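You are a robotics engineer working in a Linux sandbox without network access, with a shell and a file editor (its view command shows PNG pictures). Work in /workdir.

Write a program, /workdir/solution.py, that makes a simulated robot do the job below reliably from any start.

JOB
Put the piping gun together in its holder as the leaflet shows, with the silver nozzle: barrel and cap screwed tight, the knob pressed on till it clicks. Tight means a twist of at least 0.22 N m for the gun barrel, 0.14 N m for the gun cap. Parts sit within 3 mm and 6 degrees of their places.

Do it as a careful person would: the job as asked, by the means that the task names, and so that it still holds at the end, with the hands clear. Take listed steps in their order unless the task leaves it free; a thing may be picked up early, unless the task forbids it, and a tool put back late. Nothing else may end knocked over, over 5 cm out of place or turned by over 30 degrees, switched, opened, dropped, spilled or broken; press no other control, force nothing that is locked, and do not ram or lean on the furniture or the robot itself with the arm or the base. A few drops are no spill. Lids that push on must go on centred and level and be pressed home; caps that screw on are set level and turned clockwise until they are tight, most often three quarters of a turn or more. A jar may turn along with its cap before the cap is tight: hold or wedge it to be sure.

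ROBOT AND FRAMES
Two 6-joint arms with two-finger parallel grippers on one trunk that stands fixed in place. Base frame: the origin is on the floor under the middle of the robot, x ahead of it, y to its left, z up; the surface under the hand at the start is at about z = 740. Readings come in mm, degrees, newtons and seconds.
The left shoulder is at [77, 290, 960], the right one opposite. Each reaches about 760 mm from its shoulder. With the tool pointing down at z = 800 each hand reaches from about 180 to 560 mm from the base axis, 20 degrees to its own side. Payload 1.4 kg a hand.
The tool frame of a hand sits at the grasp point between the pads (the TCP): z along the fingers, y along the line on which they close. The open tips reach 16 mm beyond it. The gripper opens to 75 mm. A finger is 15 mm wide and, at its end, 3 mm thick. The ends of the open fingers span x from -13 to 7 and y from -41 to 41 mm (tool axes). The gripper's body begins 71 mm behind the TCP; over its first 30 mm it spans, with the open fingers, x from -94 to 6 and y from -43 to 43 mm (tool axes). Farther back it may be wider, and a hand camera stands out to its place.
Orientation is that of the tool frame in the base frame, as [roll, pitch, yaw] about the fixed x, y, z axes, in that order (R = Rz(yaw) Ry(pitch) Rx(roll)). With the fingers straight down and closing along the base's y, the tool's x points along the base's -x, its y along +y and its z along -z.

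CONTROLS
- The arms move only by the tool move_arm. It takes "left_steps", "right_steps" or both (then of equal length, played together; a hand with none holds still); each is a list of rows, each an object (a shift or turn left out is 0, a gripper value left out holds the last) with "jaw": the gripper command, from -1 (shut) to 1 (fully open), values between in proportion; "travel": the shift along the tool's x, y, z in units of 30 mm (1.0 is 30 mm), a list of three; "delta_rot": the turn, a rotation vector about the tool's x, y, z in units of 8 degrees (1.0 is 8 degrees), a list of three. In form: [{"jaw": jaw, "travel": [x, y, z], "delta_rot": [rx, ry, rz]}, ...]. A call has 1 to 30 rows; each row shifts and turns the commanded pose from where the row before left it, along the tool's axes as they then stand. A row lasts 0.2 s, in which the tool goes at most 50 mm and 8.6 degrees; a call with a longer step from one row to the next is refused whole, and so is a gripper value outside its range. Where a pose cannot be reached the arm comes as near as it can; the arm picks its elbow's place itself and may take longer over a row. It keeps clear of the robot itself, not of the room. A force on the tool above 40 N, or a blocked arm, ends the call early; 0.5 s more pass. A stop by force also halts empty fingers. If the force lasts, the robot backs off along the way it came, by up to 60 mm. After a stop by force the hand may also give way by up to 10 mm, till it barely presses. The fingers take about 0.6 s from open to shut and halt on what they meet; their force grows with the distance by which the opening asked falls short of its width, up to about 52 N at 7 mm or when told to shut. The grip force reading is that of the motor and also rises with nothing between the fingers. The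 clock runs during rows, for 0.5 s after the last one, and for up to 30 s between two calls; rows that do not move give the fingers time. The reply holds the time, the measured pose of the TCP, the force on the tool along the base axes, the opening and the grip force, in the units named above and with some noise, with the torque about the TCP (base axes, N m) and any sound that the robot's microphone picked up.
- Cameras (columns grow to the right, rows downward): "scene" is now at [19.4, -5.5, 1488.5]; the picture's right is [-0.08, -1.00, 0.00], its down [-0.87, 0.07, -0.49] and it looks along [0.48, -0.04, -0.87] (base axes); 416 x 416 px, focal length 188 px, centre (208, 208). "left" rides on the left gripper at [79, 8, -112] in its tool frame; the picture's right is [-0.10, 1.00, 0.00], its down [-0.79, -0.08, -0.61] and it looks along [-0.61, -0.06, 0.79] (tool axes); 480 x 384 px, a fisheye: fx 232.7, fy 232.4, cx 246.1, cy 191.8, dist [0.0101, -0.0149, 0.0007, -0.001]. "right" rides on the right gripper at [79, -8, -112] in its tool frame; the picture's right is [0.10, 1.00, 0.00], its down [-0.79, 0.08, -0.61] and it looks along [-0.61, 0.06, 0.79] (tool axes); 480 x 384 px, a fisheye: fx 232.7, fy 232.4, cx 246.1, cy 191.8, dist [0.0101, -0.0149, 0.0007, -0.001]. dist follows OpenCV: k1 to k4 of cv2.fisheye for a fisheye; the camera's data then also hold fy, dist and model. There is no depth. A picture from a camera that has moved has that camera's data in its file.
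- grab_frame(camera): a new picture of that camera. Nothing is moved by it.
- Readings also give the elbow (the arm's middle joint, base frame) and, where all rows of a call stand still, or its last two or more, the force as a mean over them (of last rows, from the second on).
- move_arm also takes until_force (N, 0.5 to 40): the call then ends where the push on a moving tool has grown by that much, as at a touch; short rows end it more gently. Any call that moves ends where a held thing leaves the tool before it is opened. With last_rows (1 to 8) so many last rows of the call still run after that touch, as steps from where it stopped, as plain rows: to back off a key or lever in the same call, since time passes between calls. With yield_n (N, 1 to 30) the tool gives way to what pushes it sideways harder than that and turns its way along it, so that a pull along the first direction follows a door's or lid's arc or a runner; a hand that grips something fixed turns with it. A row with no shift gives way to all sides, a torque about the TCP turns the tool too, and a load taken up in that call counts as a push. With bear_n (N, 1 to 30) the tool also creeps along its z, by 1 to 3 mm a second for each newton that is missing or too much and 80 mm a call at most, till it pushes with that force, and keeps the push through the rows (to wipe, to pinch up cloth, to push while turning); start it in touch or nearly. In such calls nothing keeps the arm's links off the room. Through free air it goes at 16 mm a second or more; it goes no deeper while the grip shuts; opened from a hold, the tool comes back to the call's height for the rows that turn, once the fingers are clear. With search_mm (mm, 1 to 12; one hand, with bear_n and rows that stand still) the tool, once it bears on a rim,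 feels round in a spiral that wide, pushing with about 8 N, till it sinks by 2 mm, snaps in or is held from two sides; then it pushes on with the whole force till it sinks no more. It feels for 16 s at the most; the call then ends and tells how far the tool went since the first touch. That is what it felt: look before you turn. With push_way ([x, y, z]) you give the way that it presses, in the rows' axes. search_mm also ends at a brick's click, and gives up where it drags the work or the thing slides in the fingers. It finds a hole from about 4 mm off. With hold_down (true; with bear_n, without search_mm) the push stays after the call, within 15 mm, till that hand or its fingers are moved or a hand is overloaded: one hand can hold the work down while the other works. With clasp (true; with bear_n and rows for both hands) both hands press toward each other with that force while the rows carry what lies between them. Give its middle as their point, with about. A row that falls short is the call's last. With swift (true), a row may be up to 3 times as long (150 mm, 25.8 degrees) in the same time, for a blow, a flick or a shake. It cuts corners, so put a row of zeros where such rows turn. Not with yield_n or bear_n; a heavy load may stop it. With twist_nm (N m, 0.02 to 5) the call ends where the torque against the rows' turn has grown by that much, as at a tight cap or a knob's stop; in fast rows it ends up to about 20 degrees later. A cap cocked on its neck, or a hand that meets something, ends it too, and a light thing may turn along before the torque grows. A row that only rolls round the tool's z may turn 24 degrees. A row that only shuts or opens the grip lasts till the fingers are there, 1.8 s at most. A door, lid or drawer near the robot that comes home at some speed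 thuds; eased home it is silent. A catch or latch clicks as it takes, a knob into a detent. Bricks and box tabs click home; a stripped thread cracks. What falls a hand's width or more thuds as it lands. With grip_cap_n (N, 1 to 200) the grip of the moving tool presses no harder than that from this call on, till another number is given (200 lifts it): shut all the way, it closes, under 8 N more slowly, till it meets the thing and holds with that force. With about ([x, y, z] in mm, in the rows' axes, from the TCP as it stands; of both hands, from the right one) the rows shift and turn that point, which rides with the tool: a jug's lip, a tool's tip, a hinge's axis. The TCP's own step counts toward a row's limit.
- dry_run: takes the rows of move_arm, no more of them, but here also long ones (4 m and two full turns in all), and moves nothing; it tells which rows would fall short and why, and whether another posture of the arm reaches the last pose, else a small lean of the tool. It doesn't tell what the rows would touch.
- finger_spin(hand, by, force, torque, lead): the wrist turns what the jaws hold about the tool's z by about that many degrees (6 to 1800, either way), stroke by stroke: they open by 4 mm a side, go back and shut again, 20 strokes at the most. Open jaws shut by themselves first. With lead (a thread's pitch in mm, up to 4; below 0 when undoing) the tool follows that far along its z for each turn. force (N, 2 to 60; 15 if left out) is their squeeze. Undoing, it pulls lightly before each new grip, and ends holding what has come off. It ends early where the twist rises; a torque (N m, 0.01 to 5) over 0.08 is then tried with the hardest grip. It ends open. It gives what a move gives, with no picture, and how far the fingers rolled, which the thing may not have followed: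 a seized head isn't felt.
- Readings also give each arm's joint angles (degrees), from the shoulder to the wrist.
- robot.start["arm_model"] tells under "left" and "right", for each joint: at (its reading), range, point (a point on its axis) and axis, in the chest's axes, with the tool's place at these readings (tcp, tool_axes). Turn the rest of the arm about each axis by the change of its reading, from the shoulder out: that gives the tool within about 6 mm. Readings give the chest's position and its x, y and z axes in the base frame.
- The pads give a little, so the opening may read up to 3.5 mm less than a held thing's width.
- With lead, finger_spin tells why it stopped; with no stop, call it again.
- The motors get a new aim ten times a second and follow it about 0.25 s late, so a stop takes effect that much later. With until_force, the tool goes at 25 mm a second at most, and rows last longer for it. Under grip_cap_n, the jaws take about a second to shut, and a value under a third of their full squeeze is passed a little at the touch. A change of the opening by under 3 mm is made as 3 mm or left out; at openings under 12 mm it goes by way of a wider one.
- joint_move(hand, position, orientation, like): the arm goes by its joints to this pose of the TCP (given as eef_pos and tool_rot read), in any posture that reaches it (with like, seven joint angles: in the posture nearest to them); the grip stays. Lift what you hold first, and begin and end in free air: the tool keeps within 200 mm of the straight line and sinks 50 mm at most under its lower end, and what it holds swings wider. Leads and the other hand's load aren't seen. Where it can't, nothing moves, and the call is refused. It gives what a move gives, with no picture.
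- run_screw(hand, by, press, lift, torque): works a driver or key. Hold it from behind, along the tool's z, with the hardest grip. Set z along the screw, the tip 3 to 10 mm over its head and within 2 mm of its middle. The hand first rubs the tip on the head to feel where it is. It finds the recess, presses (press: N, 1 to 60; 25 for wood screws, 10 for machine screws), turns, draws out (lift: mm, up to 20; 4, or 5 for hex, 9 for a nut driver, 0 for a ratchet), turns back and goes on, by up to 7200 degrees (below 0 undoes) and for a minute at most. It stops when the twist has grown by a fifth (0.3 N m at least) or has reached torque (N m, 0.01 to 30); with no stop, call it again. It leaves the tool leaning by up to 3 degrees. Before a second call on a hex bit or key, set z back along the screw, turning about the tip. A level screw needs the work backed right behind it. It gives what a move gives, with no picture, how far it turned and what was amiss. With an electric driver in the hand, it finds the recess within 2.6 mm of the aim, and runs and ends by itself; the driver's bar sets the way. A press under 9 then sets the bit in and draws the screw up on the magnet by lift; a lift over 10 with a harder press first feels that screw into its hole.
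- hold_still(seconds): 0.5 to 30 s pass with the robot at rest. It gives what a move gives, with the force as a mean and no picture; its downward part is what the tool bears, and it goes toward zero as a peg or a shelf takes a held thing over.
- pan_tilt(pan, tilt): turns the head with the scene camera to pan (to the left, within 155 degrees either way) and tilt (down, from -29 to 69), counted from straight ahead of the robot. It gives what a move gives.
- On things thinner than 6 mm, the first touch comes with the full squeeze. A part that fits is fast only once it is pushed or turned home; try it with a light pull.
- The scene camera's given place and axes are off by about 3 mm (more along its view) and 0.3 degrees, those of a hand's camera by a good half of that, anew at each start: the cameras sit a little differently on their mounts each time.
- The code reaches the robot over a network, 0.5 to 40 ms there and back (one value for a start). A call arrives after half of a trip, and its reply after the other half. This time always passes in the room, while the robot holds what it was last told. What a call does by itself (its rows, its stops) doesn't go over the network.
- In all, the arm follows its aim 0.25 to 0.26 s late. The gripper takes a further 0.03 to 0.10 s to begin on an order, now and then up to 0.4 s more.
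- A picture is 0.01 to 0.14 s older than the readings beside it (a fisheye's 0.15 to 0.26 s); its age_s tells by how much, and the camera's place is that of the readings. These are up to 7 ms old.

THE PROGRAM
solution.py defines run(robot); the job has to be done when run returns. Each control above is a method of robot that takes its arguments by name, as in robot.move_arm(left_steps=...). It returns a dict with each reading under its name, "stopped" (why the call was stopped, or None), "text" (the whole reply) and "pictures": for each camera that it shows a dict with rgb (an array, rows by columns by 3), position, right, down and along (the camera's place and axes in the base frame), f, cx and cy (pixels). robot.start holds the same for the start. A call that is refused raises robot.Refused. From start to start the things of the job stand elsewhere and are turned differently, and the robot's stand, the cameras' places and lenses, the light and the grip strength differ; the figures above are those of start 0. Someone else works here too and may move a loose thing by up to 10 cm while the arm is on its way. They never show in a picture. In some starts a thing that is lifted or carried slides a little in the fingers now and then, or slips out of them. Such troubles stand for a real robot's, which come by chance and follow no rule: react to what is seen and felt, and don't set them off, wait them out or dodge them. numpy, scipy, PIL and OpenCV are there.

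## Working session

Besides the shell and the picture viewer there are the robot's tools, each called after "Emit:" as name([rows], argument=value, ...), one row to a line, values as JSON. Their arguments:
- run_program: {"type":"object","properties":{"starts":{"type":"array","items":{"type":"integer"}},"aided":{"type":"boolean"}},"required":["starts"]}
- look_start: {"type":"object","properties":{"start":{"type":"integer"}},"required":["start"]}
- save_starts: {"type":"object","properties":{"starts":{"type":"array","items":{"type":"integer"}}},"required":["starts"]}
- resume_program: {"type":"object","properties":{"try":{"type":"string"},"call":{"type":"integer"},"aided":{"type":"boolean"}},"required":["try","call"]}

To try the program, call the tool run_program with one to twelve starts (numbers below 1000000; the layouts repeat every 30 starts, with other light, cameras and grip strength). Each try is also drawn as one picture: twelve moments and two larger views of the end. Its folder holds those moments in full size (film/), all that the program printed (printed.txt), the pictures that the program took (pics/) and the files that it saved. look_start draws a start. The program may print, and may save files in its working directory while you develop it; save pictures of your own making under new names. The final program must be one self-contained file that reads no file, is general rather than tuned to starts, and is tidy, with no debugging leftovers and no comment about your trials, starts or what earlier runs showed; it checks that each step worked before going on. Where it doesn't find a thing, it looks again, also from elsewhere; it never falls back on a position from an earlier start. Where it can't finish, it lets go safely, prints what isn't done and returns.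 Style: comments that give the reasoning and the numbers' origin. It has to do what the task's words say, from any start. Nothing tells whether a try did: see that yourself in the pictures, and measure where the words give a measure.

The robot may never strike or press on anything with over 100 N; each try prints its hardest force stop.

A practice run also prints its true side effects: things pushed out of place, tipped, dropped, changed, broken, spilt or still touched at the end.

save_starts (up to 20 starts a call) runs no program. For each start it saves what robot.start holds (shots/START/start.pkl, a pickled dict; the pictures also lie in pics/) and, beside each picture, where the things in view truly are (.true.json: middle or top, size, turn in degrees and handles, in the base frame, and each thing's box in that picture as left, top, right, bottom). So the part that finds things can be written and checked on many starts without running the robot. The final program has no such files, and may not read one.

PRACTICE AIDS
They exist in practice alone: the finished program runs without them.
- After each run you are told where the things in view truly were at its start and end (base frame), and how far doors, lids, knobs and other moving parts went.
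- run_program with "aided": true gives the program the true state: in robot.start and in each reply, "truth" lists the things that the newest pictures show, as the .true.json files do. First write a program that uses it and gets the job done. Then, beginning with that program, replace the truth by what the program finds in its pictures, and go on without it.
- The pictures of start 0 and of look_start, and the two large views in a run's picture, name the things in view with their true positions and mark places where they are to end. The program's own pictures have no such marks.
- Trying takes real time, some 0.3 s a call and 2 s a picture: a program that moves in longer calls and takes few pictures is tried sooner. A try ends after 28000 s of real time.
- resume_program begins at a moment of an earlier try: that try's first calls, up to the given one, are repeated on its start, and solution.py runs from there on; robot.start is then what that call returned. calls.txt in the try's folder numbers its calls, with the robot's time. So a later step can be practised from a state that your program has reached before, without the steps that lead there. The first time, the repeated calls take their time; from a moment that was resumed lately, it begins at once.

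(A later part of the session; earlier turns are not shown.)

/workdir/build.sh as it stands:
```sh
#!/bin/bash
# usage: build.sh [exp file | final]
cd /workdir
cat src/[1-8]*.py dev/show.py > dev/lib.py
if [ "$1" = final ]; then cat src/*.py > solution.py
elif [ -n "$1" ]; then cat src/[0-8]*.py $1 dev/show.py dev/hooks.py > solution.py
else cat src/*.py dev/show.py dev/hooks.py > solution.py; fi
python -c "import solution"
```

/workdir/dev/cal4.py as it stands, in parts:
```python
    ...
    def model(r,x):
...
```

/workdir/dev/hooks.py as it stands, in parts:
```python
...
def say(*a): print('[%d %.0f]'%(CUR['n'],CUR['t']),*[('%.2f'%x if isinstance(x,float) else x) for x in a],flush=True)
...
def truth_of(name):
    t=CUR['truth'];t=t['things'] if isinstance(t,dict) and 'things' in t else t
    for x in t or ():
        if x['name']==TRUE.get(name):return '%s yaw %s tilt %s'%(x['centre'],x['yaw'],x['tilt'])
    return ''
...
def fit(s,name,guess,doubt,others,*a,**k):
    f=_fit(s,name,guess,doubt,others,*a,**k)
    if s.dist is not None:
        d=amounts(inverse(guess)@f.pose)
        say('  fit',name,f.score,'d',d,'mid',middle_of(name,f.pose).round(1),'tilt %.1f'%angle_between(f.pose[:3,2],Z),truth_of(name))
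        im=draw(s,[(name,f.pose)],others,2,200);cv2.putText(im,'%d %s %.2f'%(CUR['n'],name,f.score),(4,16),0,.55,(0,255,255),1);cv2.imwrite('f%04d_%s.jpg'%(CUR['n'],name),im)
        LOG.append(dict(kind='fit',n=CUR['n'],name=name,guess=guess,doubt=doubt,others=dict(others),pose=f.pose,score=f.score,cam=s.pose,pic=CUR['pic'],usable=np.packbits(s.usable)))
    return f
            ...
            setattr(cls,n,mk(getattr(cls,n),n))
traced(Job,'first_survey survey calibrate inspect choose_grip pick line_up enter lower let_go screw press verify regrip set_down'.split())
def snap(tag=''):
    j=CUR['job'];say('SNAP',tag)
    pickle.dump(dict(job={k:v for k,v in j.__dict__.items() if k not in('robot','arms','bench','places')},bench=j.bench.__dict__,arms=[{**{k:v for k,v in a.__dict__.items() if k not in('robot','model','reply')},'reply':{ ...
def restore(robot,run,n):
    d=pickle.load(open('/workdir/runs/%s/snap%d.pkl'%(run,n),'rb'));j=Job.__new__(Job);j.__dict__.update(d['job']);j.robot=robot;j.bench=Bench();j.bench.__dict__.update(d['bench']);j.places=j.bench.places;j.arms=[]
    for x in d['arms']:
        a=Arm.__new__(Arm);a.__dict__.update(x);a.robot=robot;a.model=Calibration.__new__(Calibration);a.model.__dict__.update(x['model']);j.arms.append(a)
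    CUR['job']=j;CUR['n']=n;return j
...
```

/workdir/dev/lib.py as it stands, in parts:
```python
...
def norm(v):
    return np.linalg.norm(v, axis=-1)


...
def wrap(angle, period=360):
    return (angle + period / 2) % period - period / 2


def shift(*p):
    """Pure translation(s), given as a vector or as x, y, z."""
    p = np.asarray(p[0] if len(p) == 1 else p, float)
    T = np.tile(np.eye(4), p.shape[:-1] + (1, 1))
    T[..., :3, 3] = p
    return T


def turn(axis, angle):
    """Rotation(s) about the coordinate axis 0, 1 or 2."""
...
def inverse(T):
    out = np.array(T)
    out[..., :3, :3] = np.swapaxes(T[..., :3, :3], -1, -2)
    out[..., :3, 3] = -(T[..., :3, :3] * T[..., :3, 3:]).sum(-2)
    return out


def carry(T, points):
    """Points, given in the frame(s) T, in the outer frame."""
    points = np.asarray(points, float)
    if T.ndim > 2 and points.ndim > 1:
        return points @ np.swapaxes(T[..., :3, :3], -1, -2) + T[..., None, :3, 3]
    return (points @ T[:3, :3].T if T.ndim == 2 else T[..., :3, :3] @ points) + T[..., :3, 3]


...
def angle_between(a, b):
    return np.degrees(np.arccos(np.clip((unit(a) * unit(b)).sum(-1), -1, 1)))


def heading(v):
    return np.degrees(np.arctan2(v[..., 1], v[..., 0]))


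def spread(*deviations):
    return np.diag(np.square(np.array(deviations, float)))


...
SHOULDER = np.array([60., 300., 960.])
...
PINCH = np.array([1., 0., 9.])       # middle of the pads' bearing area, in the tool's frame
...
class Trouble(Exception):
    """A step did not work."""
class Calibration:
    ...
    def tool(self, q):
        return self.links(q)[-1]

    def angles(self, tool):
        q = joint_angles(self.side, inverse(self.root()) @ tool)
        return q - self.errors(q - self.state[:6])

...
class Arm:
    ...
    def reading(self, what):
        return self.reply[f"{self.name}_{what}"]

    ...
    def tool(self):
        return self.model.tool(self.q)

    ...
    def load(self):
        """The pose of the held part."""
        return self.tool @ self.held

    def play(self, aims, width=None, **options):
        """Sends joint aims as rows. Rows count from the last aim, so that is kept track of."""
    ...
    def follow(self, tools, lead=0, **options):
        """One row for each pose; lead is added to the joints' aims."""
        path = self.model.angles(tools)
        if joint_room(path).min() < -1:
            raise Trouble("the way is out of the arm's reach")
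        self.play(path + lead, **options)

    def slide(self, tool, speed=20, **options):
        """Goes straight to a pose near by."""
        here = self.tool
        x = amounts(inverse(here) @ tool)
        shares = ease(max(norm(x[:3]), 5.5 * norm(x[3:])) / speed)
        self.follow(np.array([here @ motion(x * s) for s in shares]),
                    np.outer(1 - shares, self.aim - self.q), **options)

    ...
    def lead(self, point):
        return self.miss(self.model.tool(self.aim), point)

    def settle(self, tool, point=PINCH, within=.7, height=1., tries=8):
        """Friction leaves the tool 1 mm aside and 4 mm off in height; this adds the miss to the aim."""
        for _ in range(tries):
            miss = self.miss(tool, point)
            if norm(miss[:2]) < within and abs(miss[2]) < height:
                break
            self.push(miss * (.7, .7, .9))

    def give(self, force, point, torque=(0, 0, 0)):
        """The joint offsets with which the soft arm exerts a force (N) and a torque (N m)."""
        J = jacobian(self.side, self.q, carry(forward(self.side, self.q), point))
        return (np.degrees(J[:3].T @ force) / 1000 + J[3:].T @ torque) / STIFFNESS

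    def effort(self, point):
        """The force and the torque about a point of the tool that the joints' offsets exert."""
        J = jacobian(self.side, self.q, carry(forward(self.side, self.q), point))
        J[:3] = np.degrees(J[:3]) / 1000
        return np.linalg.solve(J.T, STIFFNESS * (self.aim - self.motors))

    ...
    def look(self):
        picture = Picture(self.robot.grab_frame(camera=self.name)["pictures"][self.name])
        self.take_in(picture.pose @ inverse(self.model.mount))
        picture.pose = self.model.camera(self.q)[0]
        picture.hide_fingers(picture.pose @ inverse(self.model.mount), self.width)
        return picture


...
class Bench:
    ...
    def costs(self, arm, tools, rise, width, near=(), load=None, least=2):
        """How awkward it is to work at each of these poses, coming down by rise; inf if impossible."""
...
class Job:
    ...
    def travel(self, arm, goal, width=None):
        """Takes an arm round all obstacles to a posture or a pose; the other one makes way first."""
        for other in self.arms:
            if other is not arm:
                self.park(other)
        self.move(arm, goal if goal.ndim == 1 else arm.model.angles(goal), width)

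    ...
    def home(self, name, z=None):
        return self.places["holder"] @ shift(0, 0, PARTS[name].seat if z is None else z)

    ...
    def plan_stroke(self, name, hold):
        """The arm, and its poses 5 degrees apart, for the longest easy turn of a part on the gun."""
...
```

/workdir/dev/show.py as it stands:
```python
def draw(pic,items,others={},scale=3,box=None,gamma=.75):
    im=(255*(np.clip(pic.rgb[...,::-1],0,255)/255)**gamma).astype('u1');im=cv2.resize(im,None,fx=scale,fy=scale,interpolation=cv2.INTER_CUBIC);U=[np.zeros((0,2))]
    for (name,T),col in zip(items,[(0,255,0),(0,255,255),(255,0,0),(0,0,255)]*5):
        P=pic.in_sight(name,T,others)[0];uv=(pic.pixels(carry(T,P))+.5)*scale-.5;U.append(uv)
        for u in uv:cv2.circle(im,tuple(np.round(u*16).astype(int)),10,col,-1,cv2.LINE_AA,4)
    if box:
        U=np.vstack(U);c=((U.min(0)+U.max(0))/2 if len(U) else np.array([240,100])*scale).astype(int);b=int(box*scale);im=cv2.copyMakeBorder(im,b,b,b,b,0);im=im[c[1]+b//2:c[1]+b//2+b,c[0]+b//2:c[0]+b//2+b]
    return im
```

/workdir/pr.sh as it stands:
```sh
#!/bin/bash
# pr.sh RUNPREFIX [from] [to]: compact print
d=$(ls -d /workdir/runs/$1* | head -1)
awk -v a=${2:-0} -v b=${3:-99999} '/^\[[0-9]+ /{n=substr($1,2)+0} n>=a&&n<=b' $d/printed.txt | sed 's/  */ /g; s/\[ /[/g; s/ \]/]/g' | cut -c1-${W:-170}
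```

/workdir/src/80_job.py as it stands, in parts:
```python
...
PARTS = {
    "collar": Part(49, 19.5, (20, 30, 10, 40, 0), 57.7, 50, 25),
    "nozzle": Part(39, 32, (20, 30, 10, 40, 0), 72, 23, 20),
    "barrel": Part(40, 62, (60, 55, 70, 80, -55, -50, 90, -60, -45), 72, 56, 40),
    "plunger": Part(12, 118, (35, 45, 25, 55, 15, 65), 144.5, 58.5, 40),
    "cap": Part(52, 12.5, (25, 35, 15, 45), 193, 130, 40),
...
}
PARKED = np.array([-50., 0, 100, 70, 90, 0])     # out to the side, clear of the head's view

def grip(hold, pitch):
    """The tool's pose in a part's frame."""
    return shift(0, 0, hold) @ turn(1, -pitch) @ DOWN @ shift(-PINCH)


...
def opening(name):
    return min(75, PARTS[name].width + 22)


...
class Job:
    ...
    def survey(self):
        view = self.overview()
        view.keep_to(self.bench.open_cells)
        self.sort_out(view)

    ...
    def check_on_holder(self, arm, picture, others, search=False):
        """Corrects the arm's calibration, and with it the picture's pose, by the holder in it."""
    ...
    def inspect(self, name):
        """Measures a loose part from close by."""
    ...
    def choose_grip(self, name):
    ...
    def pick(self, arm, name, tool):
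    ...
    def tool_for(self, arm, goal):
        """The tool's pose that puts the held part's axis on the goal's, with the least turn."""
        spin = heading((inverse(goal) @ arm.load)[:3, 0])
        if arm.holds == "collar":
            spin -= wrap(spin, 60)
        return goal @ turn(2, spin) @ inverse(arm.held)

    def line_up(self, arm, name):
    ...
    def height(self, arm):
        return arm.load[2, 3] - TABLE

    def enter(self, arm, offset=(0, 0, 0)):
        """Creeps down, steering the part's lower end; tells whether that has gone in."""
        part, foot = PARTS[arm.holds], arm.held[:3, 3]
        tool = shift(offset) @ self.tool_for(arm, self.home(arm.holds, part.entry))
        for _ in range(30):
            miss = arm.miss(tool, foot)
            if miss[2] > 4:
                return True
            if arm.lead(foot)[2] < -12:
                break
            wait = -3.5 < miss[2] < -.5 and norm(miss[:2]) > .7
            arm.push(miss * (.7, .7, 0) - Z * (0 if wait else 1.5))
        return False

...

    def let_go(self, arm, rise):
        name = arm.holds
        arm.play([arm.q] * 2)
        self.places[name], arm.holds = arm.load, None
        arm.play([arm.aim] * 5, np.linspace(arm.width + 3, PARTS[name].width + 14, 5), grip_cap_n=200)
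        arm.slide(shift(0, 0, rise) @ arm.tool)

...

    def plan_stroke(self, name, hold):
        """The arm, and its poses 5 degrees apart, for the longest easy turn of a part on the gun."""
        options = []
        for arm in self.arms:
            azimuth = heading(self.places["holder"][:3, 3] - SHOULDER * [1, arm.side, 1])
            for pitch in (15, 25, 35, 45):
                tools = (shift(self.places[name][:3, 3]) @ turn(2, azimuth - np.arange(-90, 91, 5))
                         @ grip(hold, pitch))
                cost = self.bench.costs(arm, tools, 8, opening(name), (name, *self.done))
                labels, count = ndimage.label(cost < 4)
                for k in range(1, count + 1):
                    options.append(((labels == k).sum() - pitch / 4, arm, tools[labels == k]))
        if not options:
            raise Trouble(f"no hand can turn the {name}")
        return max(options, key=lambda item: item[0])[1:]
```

```bash
cd /workdir && ./pr.sh 013 44 140 | grep -v ' > ' | sed 's/spin [-0-9.]* //; s/ Mz.*//'
```

```text
[44 119] fit collar 0.86 d [0.64 -1.03 -0.09 -0.01 0.03 2.25] mid [573.4 64. 750.9] tilt 0.0 [569.0, 72.0, 752.0] yaw -4.0 tilt 0
[46 120] fit collar 0.83 d [-0.29 -0.21 -0.27 -0.04 -0.07 -0.2] mid [573.2 63.6 750.6] tilt 0.1 [569.0, 72.0, 752.0] yaw -4.0 tilt 0
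[56 131] fit collar 0.74 d [-0.64 -0.09 0.81 -0.33 -0.23 -0.] mid [570.3 64.1 791.1] tilt 0.2 [565.0, 73.0, 793.0] yaw -4.0 tilt 1
[57 133] . collar [0. 3.7 72.4] tilt [0.4 -0.6] lead [-0.1 -3.7 5.3] F [1.5, -1.1, -0.2]
[58 134] . collar [1.5 2.4 69.8] tilt [-0. -0.2] lead [-1.5 -2.3 -0.1] F [-0.4, 0.1, 0.0]
[59 134] fit holder 0.70 d [0.08 -0.74 -0.42 -0.12 -0.03 -0.1] mid [440. -8.1 768.4] tilt 0.1 
[59 134] fit collar 0.69 d [-0.29 0.65 0.12 0.39 0.14 0.04] mid [441.9 -4.6 820.9] tilt 0.7 [438.0, 2.0, 822.0] yaw -29.0 tilt 1
[60 135] . collar [1.1 2. 66.5] tilt [-0. -0.2] lead [-1.1 -2. -1.8] F [-0.9, -0.2, 0.8]
[61 135] fit holder 0.65 d [-0.85 0.11 -0.31 -0. 0.1 -0.05] mid [439.2 -7.3 768.5] tilt 0.1 
[61 135] fit collar 0.68 d [0.02 0.17 0.19 0.08 -0.01 0.24] mid [442.1 -5.9 818.3] tilt 0.3 [437.0, 1.0, 819.0] yaw -30.0 tilt 0
[62 136] . collar [0.4 1.2 65.3] tilt [-0.2 -0.3] lead [-1.5 -2.2 -1.8] F [3.3, -1.2, -0.7]
[63 136] . collar [-0. 1.4 64.2] tilt [-0.1 -0.3] lead [-1.4 -3.3 -2.2] F [-0.5, 1.8, 0.3]
[64 137] . collar [-0.6 0.9 63.4] tilt [-0.1 -0.3] lead [-0.8 -3.7 -2.9] F [-0.6, 0.7, 0.7]
[65 138] . collar [0. 0.4 61.5] tilt [-0.2 -0.2] lead [-1. -3.8 -2.5] F [1.2, -0.5, -0.4]
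[66 139] . collar [0.2 -0.5 60.6] tilt [-0.3 -0.2] lead [-1.2 -3.2 -3.2] F [0.1, -0.3, -0.1]
[67 140] . collar [-0.4 -0.1 59.2] tilt [-0.2 -0.2] lead [-0.8 -3.2 -3.3] F [0.5, -0.1, -0.3]
[68 140] . collar [-0.2 -0.3 57.9] tilt [-0.2 -0.2] lead [-0.7 -2.9 -3.5] F [-1.7, 1.4, 1.5]
[69 141] . collar [-0.3 -0.2 57.7] tilt [-0.2 -0.2] lead [-0.6 -2.7 -4.8] F [-0.7, 0.4, 1.2]
[70 142] . collar [-0.6 0. 57.6] tilt [-0.1 -0.3] lead [-0.1 -2.8 -6.2] F [0.5, 0.9, 2.6]
[71 142] . collar [-0.5 -0. 57.3] tilt [-0.1 -0.3] lead [0.2 -2.7 -7.5] F [-2.4, 2.6, 2.9]
[72 143] . collar [-0.4 -0.1 57.2] tilt [-0.2 -0.2] lead [0.5 -2.6 -8.9] F [-2.9, 1.6, 2.8]
[73 144] . collar [-0.8 0.2 57.] tilt [-0.1 -0.3] lead [1.1 -2.8 -10.2] F [-2.0, 2.4, 2.9]
[74 145] . collar [-0.6 0.1 51.] tilt [0.1 -0.4] lead [1.4 -2.9 -5.7] F [-0.5, 2.0, 0.7]
[74 145] entered True
[75 146] . collar [-0.6 0.1 50.5] tilt [0.1 -0.4] lead [1.4 -2.8 -7.2] F [-1.6, 1.8, 4.1]
[76 146] . collar [-0.9 0.3 49.9] tilt [0.1 -0.4] lead [1.6 -3. -8.6] F [-0.7, 0.4, 5.0]
[77 147] . collar [-1. 0.4 50.] tilt [0.1 -0.5] lead [1.7 -3.1 -10.7] F [-1.3, 1.1, 4.7]
[78 148] . collar [-0.8 0.3 49.8] tilt [0.1 -0.4] lead [1.5 -2.9 -12.5] F [0.5, -0.8, 5.2]
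[79 149] . collar [-1. 0.4 50.4] tilt [0.1 -0.4] lead [0.1 -0.1 -0.6] F [0.2, -0.6, -0.4]
[81 152] SNAP nozzle
[84 164] fit nozzle 0.66 d [-1.42 -0.44 -0.29 -0.01 0.03 0.01] mid [603.2 -7.2 756.2] tilt 0.0 [599.0, 1.0, 757.0] yaw -54.0 tilt 0
[88 179] fit nozzle 0.83 d [0.3 0.2 -0.04 0.05 0. -0.01] mid [603.5 -7.1 756.2] tilt 0.1 [599.0, 1.0, 757.0] yaw -54.0 tilt 0
[95 187] fit nozzle 0.91 d [-0.48 -0.96 -0.18 -0.98 0.3 -0.01] mid [600.6 -7.7 795.6] tilt 1.0 [595.0, 0.0, 796.0] yaw -53.0 tilt 1
[96 190] . nozzle [0.5 4. 87.3] tilt [0.4 -0.4] lead [-0.6 -4. 4.7] F [1.0, -0.8, -0.7]
[97 191] . nozzle [1.1 3.5 84.3] tilt [-0.2 -0.] lead [-1.1 -3.5 -0.3] F [-2.0, 2.9, -0.1]
[98 191] fit holder 0.83 d [-1.03 -0.11 -0.46 0.04 0.11 0.05] mid [439. -7.5 768.4] tilt 0.1 
[98 191] fit nozzle 0.86 d [-0.07 0.14 -0.09 0.05 0.11 0.] mid [442.1 -3.9 841.5] tilt 0.2 [437.0, 4.0, 842.0] yaw -73.0 tilt 0
[99 192] . nozzle [1.6 2.2 81.9] tilt [-0.3 0.] lead [-1.7 -2.2 -3.] F [1.0, 0.4, 0.8]
[100 192] fit holder 0.82 d [-0.05 0.26 -0.24 0.04 0. 0.05] mid [439.9 -7.1 768.6] tilt 0.0 
[100 192] fit nozzle 0.86 d [-0.06 0. 0. -0.05 0.01 -0.] mid [441.9 -5.6 838.5] tilt 0.2 [437.0, 2.0, 839.0] yaw -73.0 tilt 0
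[101 193] . nozzle [-0.2 1.5 80.4] tilt [-0.2 0.1] lead [-1.4 -2.8 -2.8] F [0.1, 1.2, 0.5]
[102 194] . nozzle [-0.1 0.1 79.4] tilt [-0.3 0.1] lead [-1.4 -2.4 -3.4] F [0.0, -0.8, 0.7]
[103 194] . nozzle [0.2 -0.3 77.1] tilt [-0.3 0.1] lead [-1.6 -2.1 -2.6] F [0.0, -0.2, 0.2]
[104 195] . nozzle [-0.7 -0.3 75.] tilt [-0.2 0.] lead [-1. -1.9 -2.] F [-0.7, 0.4, 0.7]
[105 196] . nozzle [-0.7 -0.3 75.] tilt [-0.2 0.] lead [-0.5 -1.7 -2.] F [0.3, -0.4, 1.3]
[106 196] . nozzle [-0.9 -0.1 73.9] tilt [-0.1 -0.] lead [0.2 -1.7 -0.9] F [-0.6, 1.0, 0.8]
[107 197] . nozzle [-1. 0. 73.8] tilt [-0.1 -0.1] lead [0.8 -1.7 -0.9] F [1.1, -0.1, -0.5]
[108 198] . nozzle [-1.1 0.1 72.8] tilt [0. -0.1] lead [1.7 -1.7 0.1] F [-1.9, 0.5, 1.0]
[109 199] . nozzle [-0.6 -0.5 72.4] tilt [0. -0.1] lead [1.8 -1.2 0.5] F [-0.4, 0.6, -0.9]
[110 200] . nozzle [-0.4 -0.5 70.9] tilt [0.1 -0.1] lead [2.1 -0.8 0.4] F [-0.1, 0.9, 0.5]
[111 200] . nozzle [0.3 -0.8 69.9] tilt [-0. -0.1] lead [1.7 -0.1 -0.1] F [0.2, 0.1, 1.2]
[112 201] . nozzle [0.6 -1.1 69.5] tilt [-0.2 0.] lead [1.1 0.7 -1.2] F [-1.8, 1.5, 0.3]
[113 202] . nozzle [0.7 -1.2 68.7] tilt [-0.3 0.1] lead [0.6 1.6 -2.] F [0.5, -0.1, 0.8]
[114 202] . nozzle [-1.1 0.2 66.] tilt [-0.1 -0.] lead [1.8 1.1 -0.8] F [0.5, 0.8, 0.1]
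[114 202] entered True
[115 204] . nozzle [-0.2 0.9 55.7] tilt [-0.1 -0.1] lead [0.9 0.4 -2.6] F [-0.6, -0.3, -0.1]
[116 204] . nozzle [0.5 0.4 52.6] tilt [-0.3 0.1] lead [0.1 0.9 -3.2] F [-0.2, 0.4, 0.9]
[117 205] . nozzle [1.6 0. 52.2] tilt [-0.5 0.2] lead [-1. 1.3 -4.8] F [-2.8, 1.7, 3.1]
[118 206] . nozzle [2.7 -0.8 52.3] tilt [-0.7 0.4] lead [-2.2 2.2 -6.9] F [-0.3, -0.6, 1.3]
[119 207] . nozzle [3.5 -1.4 51.7] tilt [-0.9 0.5] lead [-3. 2.8 -8.4] F [-1.1, 0.4, 2.2]
[120 207] . nozzle [4.6 -2.1 52.] tilt [-1.1 0.7] lead [-4.1 3.6 -10.7] F [-0.9, 0.0, 1.7]
[121 208] . nozzle [5.6 -2.9 51.9] tilt [-1.4 0.9] lead [-5.2 4.4 -12.7] F [1.1, -0.1, 3.0]
[122 209] . nozzle [5.7 -3. 52.2] tilt [-1.5 1.] lead [-0.2 0.1 -0.3] F [0.9, -1.1, 0.0]
[124 213] SNAP barrel
[126 215] fit barrel 0.65 d [-0.05 -0.93 -1.12 -0.52 0.14 0.] mid [292.4 78.3 759.9] tilt 90.1 [290.0, 85.0, 760.0] yaw -85.0 tilt 90
[128 218] fit barrel 0.77 d [-0.79 -1.09 0.58 -0.25 -0.05 -0.] mid [293.6 79.7 760.8] tilt 90.1 [290.0, 85.0, 760.0] yaw -85.0 tilt 90
[133 225] fit barrel 0.77 d [-0.05 -0.59 -0.76 -0.16 0.18 0.] mid [291.6 82.2 801.9] tilt 90.7 [287.0, 88.0, 801.0] yaw -95.0 tilt 90
[134 230] . barrel [-3.5 1.4 90.8] tilt [0.1 -0.6] lead [3.5 -1.4 1.2] F [0.1, 0.1, 0.1]
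[135 231] . barrel [-4.3 1.7 81.4] tilt [0.4 -0.7] lead [4.2 -1.7 2.6] F [0.1, 0.2, 0.0]
[136 231] fit holder 0.85 d [-0.4 0.03 -0.48 0.05 0.18 -0.01] mid [439.7 -7.4 768.4] tilt 0.2 
[136 231] fit barrel 0.74 d [0.45 0.05 -0.02 0.02 0.08 0.01] mid [437.3 -7.1 867.3] tilt 0.8 [432.0, 0.0, 867.0] yaw 130.0 tilt 0
[137 232] . barrel [-3.2 1.1 76.7] tilt [0.2 -0.7] lead [3.1 -1.1 2.3] F [-0.8, 0.1, -0.2]
[138 232] fit holder 0.88 d [0.05 0.02 -0.06 0.07 0.08 0.02] mid [440.1 -7.4 768.8] tilt 0.1 
[138 232] fit barrel 0.73 d [0. -0.03 0.06 -0. -0.03 0.] mid [437.8 -7.5 861.8] tilt 0.7 [433.0, 0.0, 862.0] yaw 130.0 tilt 0
[139 233] . barrel [-2.6 2. 74.7] tilt [0.3 -0.7] lead [4. -2.3 2.7] F [-0.3, 0.4, 0.2]
[140 233] . barrel [-1.9 1.5 73.7] tilt [0.4 -0.8] lead [5.2 -3.3 3.7] F [-1.1, 1.2, 0.2]
```

```bash
cd /workdir && sed -n '1,3p;33,37p' runs/013_start0/calls.txt; tail -2 runs/013_start0/calls.txt
cat > exp/e9.py <<'E'
def run(robot):
    j=restore(robot,'013_start0',159);name='barrel';hold=76
    total=0
    for stroke in range(6):
        arm,tools=j.plan_stroke(name,hold)
        if stroke==0:j.travel(arm,shift(0,0,40)@tools[0],62);arm.slide(tools[0])
        else:
            arm.follow(tools[::-1])
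        arm.settle(tools[0],within=1,height=1.5)
        arm.play([arm.aim]*6,0,grip_cap_n=40)
        z0=carry(arm.tool,PINCH)[2];y0=heading(arm.tool[:3,1]);k=0
        while k<len(tools)-1:
            dz=carry(arm.tool,PINCH)[2]-carry(tools[0],PINCH)[2]
            n=1 if abs(arm.reading('wrist_torque')[2])>.1 else 3
            seg=tools[k+1:k+1+n];k+=len(seg)
            arm.follow(shift(0,0,dz-3)@seg,arm.give(-2*Z,PINCH))
            P=carry(inverse(j.places['holder'])@arm.tool,PINCH);F=np.array(arm.reading('contact_force'));M=np.array(arm.reading('wrist_torque'))
            Mp=M+np.cross((arm.tool[:3,3]-carry(arm.tool,PINCH))/1000,F)
            say(stroke,'yaw %.1f'%(total+(y0-heading(arm.tool[:3,1])+20)%360-20),'lag %.1f'%wrap(heading(arm.tool[:3,1])-heading(seg[-1,:3,1])),P.round(1),'F',F,'Mz %.2f %.2f'%(Mp[2],arm.effort(PINCH)[5]),arm.width)
            if abs(Mp[2])>.5:break
        total+=(y0-heading(arm.tool[:3,1])+20)%360-20
        if abs(Mp[2])>.5:snap('tight');return
        arm.play([arm.q]*2);arm.play([arm.aim]*4,54,grip_cap_n=200)
        j.places[name]=shift(0,0,carry(arm.tool,PINCH)[2]-z0)@j.places[name]
        robot.grab_frame(camera=arm.name);say(truth_of('barrel'))
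E
./build.sh exp/e9.py
```

```text
1 1.3 s joint_move
2 5.0 s move_arm
3 5.8 s joint_move
33 90.7 s move_arm
34 90.8 s grab_frame
35 97.4 s move_arm
36 98.7 s move_arm
37 103.9 s move_arm
158 252.3 s move_arm
159 252.4 s grab_frame
```

Emit:
resume_program(try="013_start0", call=159, aided=true)

```text
start 0: the program crashed; ended at 252 s after 0 calls; force stops 0; side effects: none; picture: runs/014_start0/film.png
truly, at the start (base frame, mm): gun collar middle [531.0, 153.0, 752.0], turned -13.0 degrees; round nozzle middle [599.0, 1.0, 757.0], turned -54.0 degrees; gun plunger middle [312.0, -96.0, 807.0], turned -128.0 degrees; dose sleeve middle [398.0, -134.0, 751.0], turned -141.0 degrees; gun barrel middle [290.0, 85.0, 760.0], turned -85.0 degrees; gun cap middle [374.0, -243.0, 749.0], turned 12.0 degrees; gun knob middle [538.0, -53.0, 752.0], turned -97.0 degrees; star nozzle middle [425.0, 154.0, 762.0], turned -90.0 degrees; nozzle block middle [425.0, 190.0, 750.0], turned -90.0 degrees; mill crank middle [340.0, 490.0, 749.0], turned 0.0 degrees
truly, at the end (base frame, mm): gun collar middle [435.0, 0.0, 802.0], turned -30.0 degrees; gun plunger middle [312.0, -96.0, 807.0], turned -128.0 degrees; dose sleeve middle [398.0, -134.0, 751.0], turned -141.0 degrees; gun barrel middle [435.0, 0.0, 849.0], turned 130.0 degrees; gun cap middle [374.0, -243.0, 749.0], turned 12.0 degrees; gun knob middle [538.0, -53.0, 752.0], turned -97.0 degrees; star nozzle middle [425.0, 154.0, 762.0], turned -90.0 degrees; nozzle block middle [425.0, 190.0, 750.0], turned -90.0 degrees; leaflet middle [766.0, -77.0, 873.0], turned -88.0 degrees
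[159 0] cpu 1.49
Traceback (most recent call last):
  File "solution.py", line 1449, in run
    try:_run(Spy(robot))
        ~~~~^^^^^^^^^^^^
  File "solution.py", line 1351, in run
    if stroke==0:j.travel(arm,shift(0,0,40)@tools[0],62);arm.slide(tools[0])
                 ~~~~~~~~^^^^^^^^^^^^^^^^^^^^^^^^^^^^^^^
  File "solution.py", line 1064, in travel
    self.move(arm, goal if goal.ndim == 1 else arm.model.angles(goal), width)
    ~~~~~~~~~^^^^^^^^^^^^^^^^^^^^^^^^^^^^^^^^^^^^^^^^^^^^^^^^^^^^^^^^^^^^^^^^
  File "solution.py", line 1068, in move
    arm.glide(self.bench.route(arm, goal, max(arm.width, width or 0)), width=width)
              ~~~~~~~~~~~~~~~~^^^^^^^^^^^^^^^^^^^^^^^^^^^^^^^^^^^^^^^
  File "solution.py", line 995, in route
    raise Trouble("no free way for the arm")
<run_path>.Trouble: no free way for the arm
```

```bash
cd /workdir && python - <<'E'
s=open('exp/e9.py').read()
s=s.replace("j.travel(arm,shift(0,0,40)@tools[0],62);arm.slide(tools[0])","m=len(tools)//2;say(arm.name,arm.model.angles(tools[[0,m,-1]]));arm.slide(tools[m]);arm.follow(tools[m::-1])")
open('exp/e9.py','w').write(s)
E
./build.sh exp/e9.py
```

```text
(no output)
```

Emit:
resume_program(try="013_start0", call=159, aided=true)

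```text
start 0: the program ran to its end; ended at 428 s after 128 calls; force stops 0; side effects: none; picture: runs/015_start0/film.png
truly, at the start (base frame, mm): gun collar middle [531.0, 153.0, 752.0], turned -13.0 degrees; round nozzle middle [599.0, 1.0, 757.0], turned -54.0 degrees; gun plunger middle [312.0, -96.0, 807.0], turned -128.0 degrees; dose sleeve middle [398.0, -134.0, 751.0], turned -141.0 degrees; gun barrel middle [290.0, 85.0, 760.0], turned -85.0 degrees; gun cap middle [374.0, -243.0, 749.0], turned 12.0 degrees; gun knob middle [538.0, -53.0, 752.0], turned -97.0 degrees; star nozzle middle [425.0, 154.0, 762.0], turned -90.0 degrees; nozzle block middle [425.0, 190.0, 750.0], turned -90.0 degrees; mill crank middle [340.0, 490.0, 749.0], turned 0.0 degrees
truly, at the end (base frame, mm): gun collar middle [435.0, 0.0, 802.0], turned -32.0 degrees; gun plunger middle [312.0, -96.0, 807.0], turned -128.0 degrees; dose sleeve middle [398.0, -134.0, 751.0], turned -141.0 degrees; gun barrel middle [435.0, 0.0, 840.0], turned 136.0 degrees; gun cap middle [374.0, -243.0, 749.0], turned 12.0 degrees; gun knob middle [538.0, -53.0, 752.0], turned -97.0 degrees; star nozzle middle [425.0, 154.0, 762.0], turned -90.0 degrees; nozzle block middle [425.0, 190.0, 750.0], turned -90.0 degrees; leaflet middle [766.0, -77.0, 873.0], turned -88.0 degrees
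 0.8] Mz 0.08 -0.56 39.00
[237 364] [435.0, 0.0, 843.0] yaw 133.0 tilt 0
[246 379] 4 yaw 732.6 lag 0.8 [ -0.6  -0.2 122.3] F [ 0.7 -1.2  4.4] Mz 0.08 -0.29 39.20
[247 380] 4 yaw 747.8 lag 0.7 [ -1.1  -0.  122. ] F [-4.9  2.2  1.9] Mz 0.06 -0.04 39.20
[248 382] 4 yaw 762.9 lag 0.5 [ -1.7  -0.9 121.9] F [-0.9  1.2  2.1] Mz 0.04 -0.24 39.20
[249 383] 4 yaw 777.9 lag 0.5 [ -2.   -1.  121.9] F [ 1.3 -1.2  5.8] Mz 0.11 -0.13 39.20
[250 384] 4 yaw 782.8 lag 0.6 [ -1.8  -1.  122.4] F [ 4.  -3.4  4.2] Mz 0.11 -0.23 39.20
[251 384] 4 yaw 787.8 lag 0.6 [ -2.3  -0.6 121.7] F [-2.3  2.1  2.8] Mz 0.05 -0.08 39.20
[252 386] 4 yaw 802.9 lag 0.5 [ -2.6  -1.2 121.8] F [ 1.9 -1.5  7.4] Mz 0.10 -0.16 39.20
[253 387] 4 yaw 817.6 lag 0.8 [ -3.2  -1.  121.7] F [-3.4  3.2  3.4] Mz 0.07 -0.25 39.20
[254 388] 4 yaw 832.8 lag 0.6 [ -3.3  -1.  121.8] F [-1.8  2.2  2.2] Mz 0.09 -0.25 39.20
[255 389] 4 yaw 847.5 lag 0.9 [ -2.    0.2 122.7] F [ 3.7 -2.1  4.8] Mz 0.10 -0.31 39.20
[256 390] 4 yaw 862.8 lag 0.6 [ -1.9   0.4 122.1] F [-0.4  1.8  3.7] Mz 0.07 -0.32 39.20
[257 391] 4 yaw 877.7 lag 0.7 [ -2.    0.4 121.8] F [ 0.5 -0.1  2.3] Mz 0.06 -0.41 39.20
[258 392] 4 yaw 892.6 lag 0.8 [ -1.9   0.4 121.3] F [-3.4  1.8  1.2] Mz 0.06 -0.38 39.20
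[259 393] 4 yaw 897.6 lag 0.8 [ -1.5   0.7 122.1] F [ 4.9 -3.9  4.7] Mz 0.03 -0.55 39.20
[262 396] [435.0, 0.0, 842.0] yaw -45.0 tilt 0
[273 413] 5 yaw 911.6 lag 1.0 [ -0.6   0.  120.5] F [ 0.7 -1.5  4.8] Mz 0.03 -0.71 39.20
[274 414] 5 yaw 926.8 lag 0.7 [ -0.8   0.2 120.3] F [ 1.7 -1.   3.8] Mz 0.03 -0.38 39.20
[275 415] 5 yaw 942.1 lag 0.5 [ -1.1   0.1 120. ] F [-0.2  0.2  2.7] Mz 0.06 -0.24 39.20
[276 417] 5 yaw 956.8 lag 0.8 [ -1.4   0.1 119.9] F [ 1.  -1.6  3.5] Mz 0.04 -0.17 39.20
[277 418] 5 yaw 972.0 lag 0.6 [ -1.6   0.1 120.4] F [ 3.1 -1.7  6.1] Mz 0.10 -0.12 39.20
[278 419] 5 yaw 986.5 lag 1.0 [ -1.5   0.6 120.1] F [1.5 1.3 5. ] Mz 0.05 -0.22 39.20
[279 420] 5 yaw 1002.0 lag 0.6 [ -2.   -0.2 120.4] F [ 4.1 -2.9  4.9] Mz 0.10 -0.18 39.20
[280 421] 5 yaw 1016.9 lag 0.7 [ -1.7  -0.3 120.6] F [ 3.2 -3.1  3.4] Mz 0.07 -0.19 39.20
[281 422] 5 yaw 1031.8 lag 0.8 [ -2.3  -0.4 119.7] F [-1.   1.   3.7] Mz 0.08 -0.45 39.20
[282 424] 5 yaw 1047.1 lag 0.5 [ -2.   -0.4 119.5] F [-1.   0.8  3. ] Mz 0.07 -0.34 39.20
[283 425] 5 yaw 1062.0 lag 0.6 [ -1.5   0.3 119.7] F [0.3 0.  1.8] Mz 0.06 -0.49 39.20
[284 426] 5 yaw 1077.0 lag 0.6 [ -1.7   0.2 119.5] F [-1.   0.3  0.9] Mz 0.08 -0.56 39.20
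[287 428] [435.0, 0.0, 840.0] yaw 136.0 tilt 0
[287 428] cpu 0.85
```

```bash
cd /workdir; ./pr.sh 015 0 237 | cut -c1-100 | awk 'NR%3==1 || /435|left|right/'
```

```text
[159 0] left [[38.95 52.09 48.57 79.15 105.54 93.88]
[164 263] 0 yaw 14.4 lag 0.6 [0.6 1.1 136.6] F [-4.1 3.3 1.1] Mz 0.06 -0.10 39.00
[167 266] 0 yaw 59.3 lag 0.7 [-0. 0.3 136.5] F [1.4 -0.9 3.6] Mz 0.04 -0.12 39.00
[170 269] 0 yaw 94.4 lag 0.7 [-1.4 -0.5 136.] F [0.4 -0.2 5.1] Mz 0.07 -0.17 39.00
[173 273] 0 yaw 139.5 lag 0.6 [-2.1 0. 135.8] F [-2.5 1.6 1.8] Mz 0.10 -0.56 39.00
[176 276] 0 yaw 179.5 lag 0.5 [-1.7 0.6 136.] F [0.6 -0.8 3.] Mz 0.09 -0.64 39.00
[179 279] [435.0, 0.0, 848.0] yaw -49.0 tilt 0
[184 292] 1 yaw 209.2 lag 0.4 [-0.2 1.5 132.2] F [1.4 -1.5 5.1] Mz 0.09 -0.14 39.00
[187 295] 1 yaw 254.1 lag 0.5 [-0.7 1. 131.3] F [-4.6 3.2 1.5] Mz 0.08 -0.07 39.00
[190 299] 1 yaw 298.9 lag 0.7 [-1.5 0.1 131.7] F [1.2 -1.7 3.9] Mz 0.07 -0.28 39.00
[193 302] 1 yaw 333.8 lag 0.8 [-0.8 0.8 131.3] F [-1.6 1.4 2.4] Mz 0.06 -0.45 39.00
[198 306] [435.0, 0.0, 846.0] yaw 131.0 tilt 0
[205 322] 2 yaw 403.6 lag 0.7 [-1.2 0.8 125.6] F [-2.5 1.8 1.] Mz 0.06 -0.02 39.00
[208 325] 2 yaw 448.6 lag 0.7 [-1.1 0.5 125.5] F [-0.5 1. 2.] Mz 0.10 -0.15 39.00
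[211 329] 2 yaw 493.8 lag 0.5 [-2.1 -0.6 125.1] F [-4.4 3.3 1.7] Mz 0.09 -0.28 39.00
[214 332] 2 yaw 538.8 lag 0.4 [-1.6 0.1 125.2] F [-1.3 2.2 2.2] Mz 0.04 -0.65 39.00
[217 335] [435.0, 0.0, 845.0] yaw -48.0 tilt 0
[222 348] 3 yaw 568.0 lag 0.8 [-0.4 0.9 127.7] F [-0.3 -0.6 4.8] Mz 0.08 -0.49 39.00
[225 352] 3 yaw 613.4 lag 0.5 [-1.8 0.6 127.6] F [2.4 -2.9 4.8] Mz 0.10 -0.05 39.00
[228 355] 3 yaw 658.3 lag 0.6 [-1.5 0.6 127.2] F [0.8 0.1 3.] Mz 0.03 -0.13 39.00
[231 358] 3 yaw 693.0 lag 0.9 [-1.3 0.3 127.5] F [4.2 -2.4 4.6] Mz 0.10 -0.50 39.00
[234 361] 3 yaw 718.5 lag 0.4 [-1.2 0.6 126.5] F [-4. 2.7 0.8] Mz 0.08 -0.56 39.00
[237 364] [435.0, 0.0, 843.0] yaw 133.0 tilt 0
```

```bash
cd /workdir && cat > exp/e10.py <<'E'
def run(robot):
    j=restore(robot,'013_start0',159);name='barrel';hold=76;CUR['n']=287
    m=[m for m in pickle.load(open('/workdir/runs/015_start0/log.pkl','rb'))['log'] if m['kind']=='move'][-1]
    j.places[name]=j.home(name,55)
    arm,tools=j.plan_stroke(name,hold);arm.aim=m['aim'];arm.q=m['q']
    arm.follow(tools[::-1]);arm.settle(tools[0],within=1,height=1.5);snap('start')
    arm.play([arm.aim]*6,0,grip_cap_n=200)
    y0=heading(arm.tool[:3,1]);a=0;c=shift(j.home(name)[:3,3]);Mz=0
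    for k in range(60):
        dz=carry(arm.tool,PINCH)[2]-carry(tools[0],PINCH)[2];a+=5 if Mz<.14 else 2
        if a>178:break
        T=shift(0,0,dz-3)@c@turn(2,-a)@inverse(c)@tools[0]
        arm.follow(T[None],arm.give(-1*Z,PINCH))
        P=carry(inverse(j.places['holder'])@arm.tool,PINCH);F=np.array(arm.reading('contact_force'));M=np.array(arm.reading('wrist_torque'))
        Mz=(M+np.cross((arm.tool[:3,3]-carry(arm.tool,PINCH))/1000,F))[2];t=arm.reply.get('truth');t=t['things'] if isinstance(t,dict) else t
        say('a',a,'yaw %.1f'%((y0-heading(arm.tool[:3,1])+20)%360-20),'lag %.1f'%wrap(heading(arm.tool[:3,1])-heading(T[:3,1])),P[2],'Mz %.2f'%Mz,arm.reading('grip_force'),[x['yaw'] for x in t or () if x['name'] in('gun barrel','gun collar')])
        if Mz>2.2:break
    arm.play([arm.q]*2);arm.play([arm.aim]*4,54,grip_cap_n=200)
E
./build.sh exp/e10.py
```

```text
(no output)
```

Emit:
resume_program(try="015_start0", call=287, aided=true)

```text
start 0: the program ran to its end; ended at 493 s after 71 calls; force stops 0; side effects: none; picture: runs/016_start0/film.png
truly, at the start (base frame, mm): gun collar middle [531.0, 153.0, 752.0], turned -13.0 degrees; round nozzle middle [599.0, 1.0, 757.0], turned -54.0 degrees; gun plunger middle [312.0, -96.0, 807.0], turned -128.0 degrees; dose sleeve middle [398.0, -134.0, 751.0], turned -141.0 degrees; gun barrel middle [290.0, 85.0, 760.0], turned -85.0 degrees; gun cap middle [374.0, -243.0, 749.0], turned 12.0 degrees; gun knob middle [538.0, -53.0, 752.0], turned -97.0 degrees; star nozzle middle [425.0, 154.0, 762.0], turned -90.0 degrees; nozzle block middle [425.0, 190.0, 750.0], turned -90.0 degrees; mill crank middle [340.0, 490.0, 749.0], turned 0.0 degrees
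truly, at the end (base frame, mm): gun collar middle [435.0, 0.0, 802.0], turned -32.0 degrees; gun plunger middle [312.0, -96.0, 807.0], turned -128.0 degrees; dose sleeve middle [398.0, -134.0, 751.0], turned -141.0 degrees; gun barrel middle [435.0, 0.0, 840.0], turned 105.0 degrees; gun cap middle [374.0, -243.0, 749.0], turned 12.0 degrees; gun knob middle [538.0, -53.0, 752.0], turned -97.0 degrees; star nozzle middle [425.0, 154.0, 762.0], turned -90.0 degrees; nozzle block middle [425.0, 190.0, 750.0], turned -90.0 degrees; leaflet middle [766.0, -77.0, 873.0], turned -88.0 degrees
108.0]
[321 463] a 59 yaw 49.8 lag 9.1 130.76 Mz 1.45 51.00 [-33.0, 107.0]
[322 464] a 61 yaw 53.2 lag 7.8 131.15 Mz 1.31 51.90 [-33.0, 107.0]
[323 464] a 63 yaw 56.0 lag 7.0 130.97 Mz 1.01 52.30 [-33.0, 107.0]
[324 465] a 65 yaw 58.1 lag 6.8 130.66 Mz 1.11 51.80 [-33.0, 107.0]
[325 466] a 67 yaw 61.4 lag 5.5 130.46 Mz 0.83 51.80 [-33.0, 107.0]
[326 467] a 69 yaw 64.1 lag 4.9 130.56 Mz 0.74 51.10 [-33.0, 107.0]
[327 467] a 71 yaw 65.1 lag 5.9 130.57 Mz 0.80 50.90 [-33.0, 107.0]
[328 468] a 73 yaw 65.8 lag 7.2 130.75 Mz 1.00 50.20 [-33.0, 107.0]
[329 469] a 75 yaw 67.6 lag 7.4 130.82 Mz 1.06 50.30 [-33.0, 107.0]
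[330 470] a 77 yaw 68.7 lag 8.3 130.55 Mz 1.31 50.30 [-33.0, 107.0]
[331 470] a 79 yaw 69.9 lag 9.1 130.58 Mz 1.33 49.10 [-33.0, 106.0]
[332 471] a 81 yaw 71.5 lag 9.5 131.03 Mz 1.47 50.30 [-33.0, 106.0]
[333 472] a 83 yaw 73.5 lag 9.5 130.80 Mz 1.37 50.90 [-33.0, 106.0]
[334 473] a 85 yaw 77.2 lag 7.8 131.13 Mz 1.29 51.60 [-33.0, 106.0]
[335 474] a 87 yaw 79.9 lag 7.1 131.11 Mz 1.06 52.00 [-33.0, 106.0]
[336 474] a 89 yaw 81.9 lag 7.1 131.12 Mz 1.02 51.90 [-33.0, 106.0]
[337 475] a 91 yaw 85.2 lag 5.8 131.12 Mz 0.90 51.90 [-33.0, 106.0]
[338 476] a 93 yaw 88.0 lag 4.9 130.58 Mz 0.68 51.30 [-33.0, 106.0]
[339 477] a 95 yaw 89.5 lag 5.5 130.04 Mz 0.89 50.00 [-33.0, 106.0]
[340 477] a 97 yaw 90.1 lag 6.9 130.17 Mz 0.95 50.20 [-33.0, 105.0]
[341 478] a 99 yaw 91.3 lag 7.7 130.75 Mz 1.15 49.70 [-33.0, 105.0]
[342 479] a 101 yaw 92.3 lag 8.7 130.74 Mz 1.24 49.60 [-33.0, 105.0]
[343 480] a 103 yaw 94.1 lag 8.9 130.81 Mz 1.30 50.00 [-33.0, 105.0]
[344 480] a 105 yaw 95.3 lag 9.7 130.84 Mz 1.39 49.80 [-33.0, 105.0]
[345 481] a 107 yaw 98.5 lag 8.5 130.53 Mz 1.33 51.40 [-33.0, 105.0]
[346 482] a 109 yaw 101.8 lag 7.2 130.64 Mz 1.11 52.00 [-33.0, 105.0]
[347 483] a 111 yaw 104.3 lag 6.7 130.83 Mz 0.96 51.90 [-33.0, 105.0]
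[348 484] a 113 yaw 108.2 lag 4.8 130.84 Mz 0.66 49.50 [-33.0, 105.0]
[349 484] a 115 yaw 109.6 lag 5.3 131.34 Mz 0.84 49.00 [-33.0, 105.0]
[350 485] a 117 yaw 111.4 lag 5.6 130.85 Mz 0.77 48.40 [-33.0, 105.0]
[351 486] a 119 yaw 113.0 lag 6.0 130.95 Mz 0.94 48.20 [-33.0, 104.0]
[352 486] a 121 yaw 115.0 lag 6.0 131.04 Mz 0.82 48.30 [-33.0, 104.0]
[353 487] a 123 yaw 118.2 lag 4.7 131.14 Mz 0.53 46.10 [-33.0, 104.0]
[354 488] a 125 yaw 122.9 lag 2.1 131.05 Mz 0.34 49.70 [-33.0, 105.0]
[355 489] a 127 yaw 124.2 lag 2.8 131.75 Mz 0.45 49.70 [-33.0, 105.0]
[356 490] a 129 yaw 125.5 lag 3.5 131.55 Mz 0.52 48.60 [-33.0, 105.0]
[358 492] cpu 0.40
```

```bash
cd /workdir; ./pr.sh 016 0 321 | cut -c1-100
```

```text
[295 442] SNAP start
[297 444] a 5 yaw 4.0 lag 1.0 131.66 Mz 0.06 52.00 [-32.0, 133.0]
[298 445] a 10 yaw 9.1 lag 0.8 131.76 Mz 0.09 51.90 [-32.0, 128.0]
[299 446] a 15 yaw 13.3 lag 1.7 131.06 Mz 0.17 52.10 [-33.0, 123.0]
[300 447] a 17 yaw 14.8 lag 2.2 131.06 Mz 0.28 52.10 [-33.0, 122.0]
[301 447] a 19 yaw 16.4 lag 2.6 131.26 Mz 0.31 52.10 [-33.0, 121.0]
[302 448] a 21 yaw 17.9 lag 3.1 131.16 Mz 0.54 51.80 [-33.0, 119.0]
[303 449] a 23 yaw 19.3 lag 3.7 130.96 Mz 0.43 51.70 [-33.0, 118.0]
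[304 450] a 25 yaw 20.5 lag 4.5 130.76 Mz 0.57 52.30 [-33.0, 116.0]
[305 451] a 27 yaw 22.1 lag 4.9 131.27 Mz 0.95 52.00 [-33.0, 115.0]
[306 451] a 29 yaw 23.4 lag 5.6 131.15 Mz 0.76 52.30 [-33.0, 114.0]
[307 452] a 31 yaw 24.7 lag 6.3 130.86 Mz 0.98 51.60 [-33.0, 113.0]
[308 453] a 33 yaw 26.2 lag 6.8 131.15 Mz 1.07 52.20 [-33.0, 111.0]
[309 454] a 35 yaw 28.0 lag 6.9 131.07 Mz 1.05 51.90 [-33.0, 111.0]
[310 454] a 37 yaw 30.5 lag 6.5 130.78 Mz 1.22 51.70 [-33.0, 111.0]
[311 455] a 39 yaw 33.1 lag 5.9 130.87 Mz 0.90 51.80 [-33.0, 111.0]
[312 456] a 41 yaw 35.4 lag 5.6 131.27 Mz 0.97 52.10 [-33.0, 111.0]
[313 457] a 43 yaw 38.1 lag 4.9 131.37 Mz 0.86 51.00 [-33.0, 111.0]
[314 457] a 45 yaw 39.1 lag 5.9 130.86 Mz 1.06 50.40 [-33.0, 110.0]
[315 458] a 47 yaw 39.9 lag 7.0 130.86 Mz 1.26 51.00 [-33.0, 110.0]
[316 459] a 49 yaw 41.6 lag 7.4 130.86 Mz 1.22 50.10 [-33.0, 110.0]
[317 460] a 51 yaw 43.1 lag 7.8 130.65 Mz 1.18 50.00 [-33.0, 110.0]
[318 461] a 53 yaw 44.3 lag 8.7 130.55 Mz 1.30 49.80 [-33.0, 109.0]
[319 461] a 55 yaw 45.9 lag 9.0 130.45 Mz 1.41 49.80 [-33.0, 109.0]
[320 462] a 57 yaw 47.4 lag 9.6 130.86 Mz 1.43 50.10 [-33.0, 108.0]
[321 463] a 59 yaw 49.8 lag 9.1 130.76 Mz 1.45 51.00 [-33.0, 107.0]
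```

```bash
cd /workdir && python - <<'E'
s=open('src/80_job.py').read()
a=s.index('    def enter(');b=s.index('    def let_go(')
s=s[:a]+'''    def sink(self, arm, to, force, offset=(0, 0, 0)):
        """Lets the held part down the gun's axis to a height, or until it bears with that force."""
        part, foot = PARTS[arm.holds], arm.held[:3, 3]
        tool = shift(offset) @ self.tool_for(arm, self.home(arm.holds, 0))
        trim, level = arm.lead(foot) * (1, 1, 0), self.height(arm) + arm.lead(foot)[2]
        while True:
            z, miss = self.height(arm), arm.miss(tool, foot) * (1, 1, 0)
            push = SOFT * (z - level - TRAIL)
            if z <= to or push >= force:
                return z
            inside = z < part.entry - 3
            if not inside or norm(miss) > 1.5:       # once in, the part itself finds the axis
                trim += .5 * miss
            step = max(2.5, push / 2) if push > .6 else np.clip(z - to - 4, 2, 12) if inside else 1.5
            level -= step
            # An aim far beyond a touch would also push sideways; that part of it goes in as a force.
            free = min(z - level, TRAIL + (step if push < .6 else 0))
            drops = np.linspace(step, 0, int(step / 4) + 2)[1:] * (push < .6)
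            arm.follow(shift(trim + np.outer(z - free + drops, Z)) @ tool,
                       arm.give(-Z * SOFT * (z - level - free), foot))

'''+s[b:]
s=s.replace('''PARKED = np''','''TRAIL, SOFT = 4., .4         # a sinking tool trails its aim by 4 mm; each mm more presses with 0.4 N
PARKED = np''')
a=s.index('    def plan_stroke(')
s=s[:a]+'''    def plan_stroke(self, name, hold):
        """The arm, and its poses 7.5 degrees apart, for the longest easy turn of a part on the gun."""
        options = []
        for arm in self.arms:
            azimuth = heading(self.places["holder"][:3, 3] - SHOULDER * [1, arm.side, 1])
            for pitch in (15, 25, 35, 45):
                tools = (shift(self.places[name][:3, 3]) @ turn(2, azimuth - np.arange(-90, 91, 7.5))
                         @ grip(hold, pitch))
                cost = self.bench.costs(arm, tools, 8, opening(name), (name, *self.done))
                labels, count = ndimage.label(cost < 4)
                for k in range(1, count + 1):
                    options.append(((labels == k).sum() - pitch / 6, arm, tools[labels == k]))
        if not options:
            raise Trouble(f"no hand can turn the {name}")
        return max(options, key=lambda item: item[0])[1:]
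'''
s=s.replace('72, 23, 20','72, 21.5, 20').replace('72, 56, 40','72, 55, 40').replace('144.5, 58.5','145, 58.5')
open('src/80_job.py','w').write(s)
s=open('dev/hooks.py').read().replace('enter lower','sink');open('dev/hooks.py','w').write(s)
E
cat > exp/e11.py <<'E'
def fetch(j,name):
    for k in range(3):
        try:
            j.survey();j.inspect(name);arm,tool=j.choose_grip(name);say(arm.name,'pitch',angle_between(tool[:3,2],-Z));j.pick(arm,name,tool);return arm
        except Trouble:pass
def patch(j,run):
    for m in pickle.load(open('/workdir/runs/%s/log.pkl'%run,'rb'))['log']:
        if m['kind']=='move':a=j.arms[m['arm']=='right'];a.aim=m['aim'];a.q=m['q']
def run(robot):
    j=restore(robot,'016_start0',295);CUR['n']=358;patch(j,'016_start0');j.places['barrel']=j.home('barrel')
    j.arms[0].slide(shift(0,0,35)@j.arms[0].tool)
    for name in('plunger','cap'):
        snap(name)
        arm=fetch(j,name);j.line_up(arm,name);snap('lined');z=j.sink(arm,0,5);say('height',z)
        j.let_go(arm,30);j.places[name]=j.home(name,z);j.done.append(name)
        p=arm.look();j.check_on_holder(arm,p,j.places);p.fit(name,j.places[name],spread(1,1,2,1,1,3),j.places)
    snap('end')
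E
./build.sh exp/e11.py
```

```text
(no output)
```

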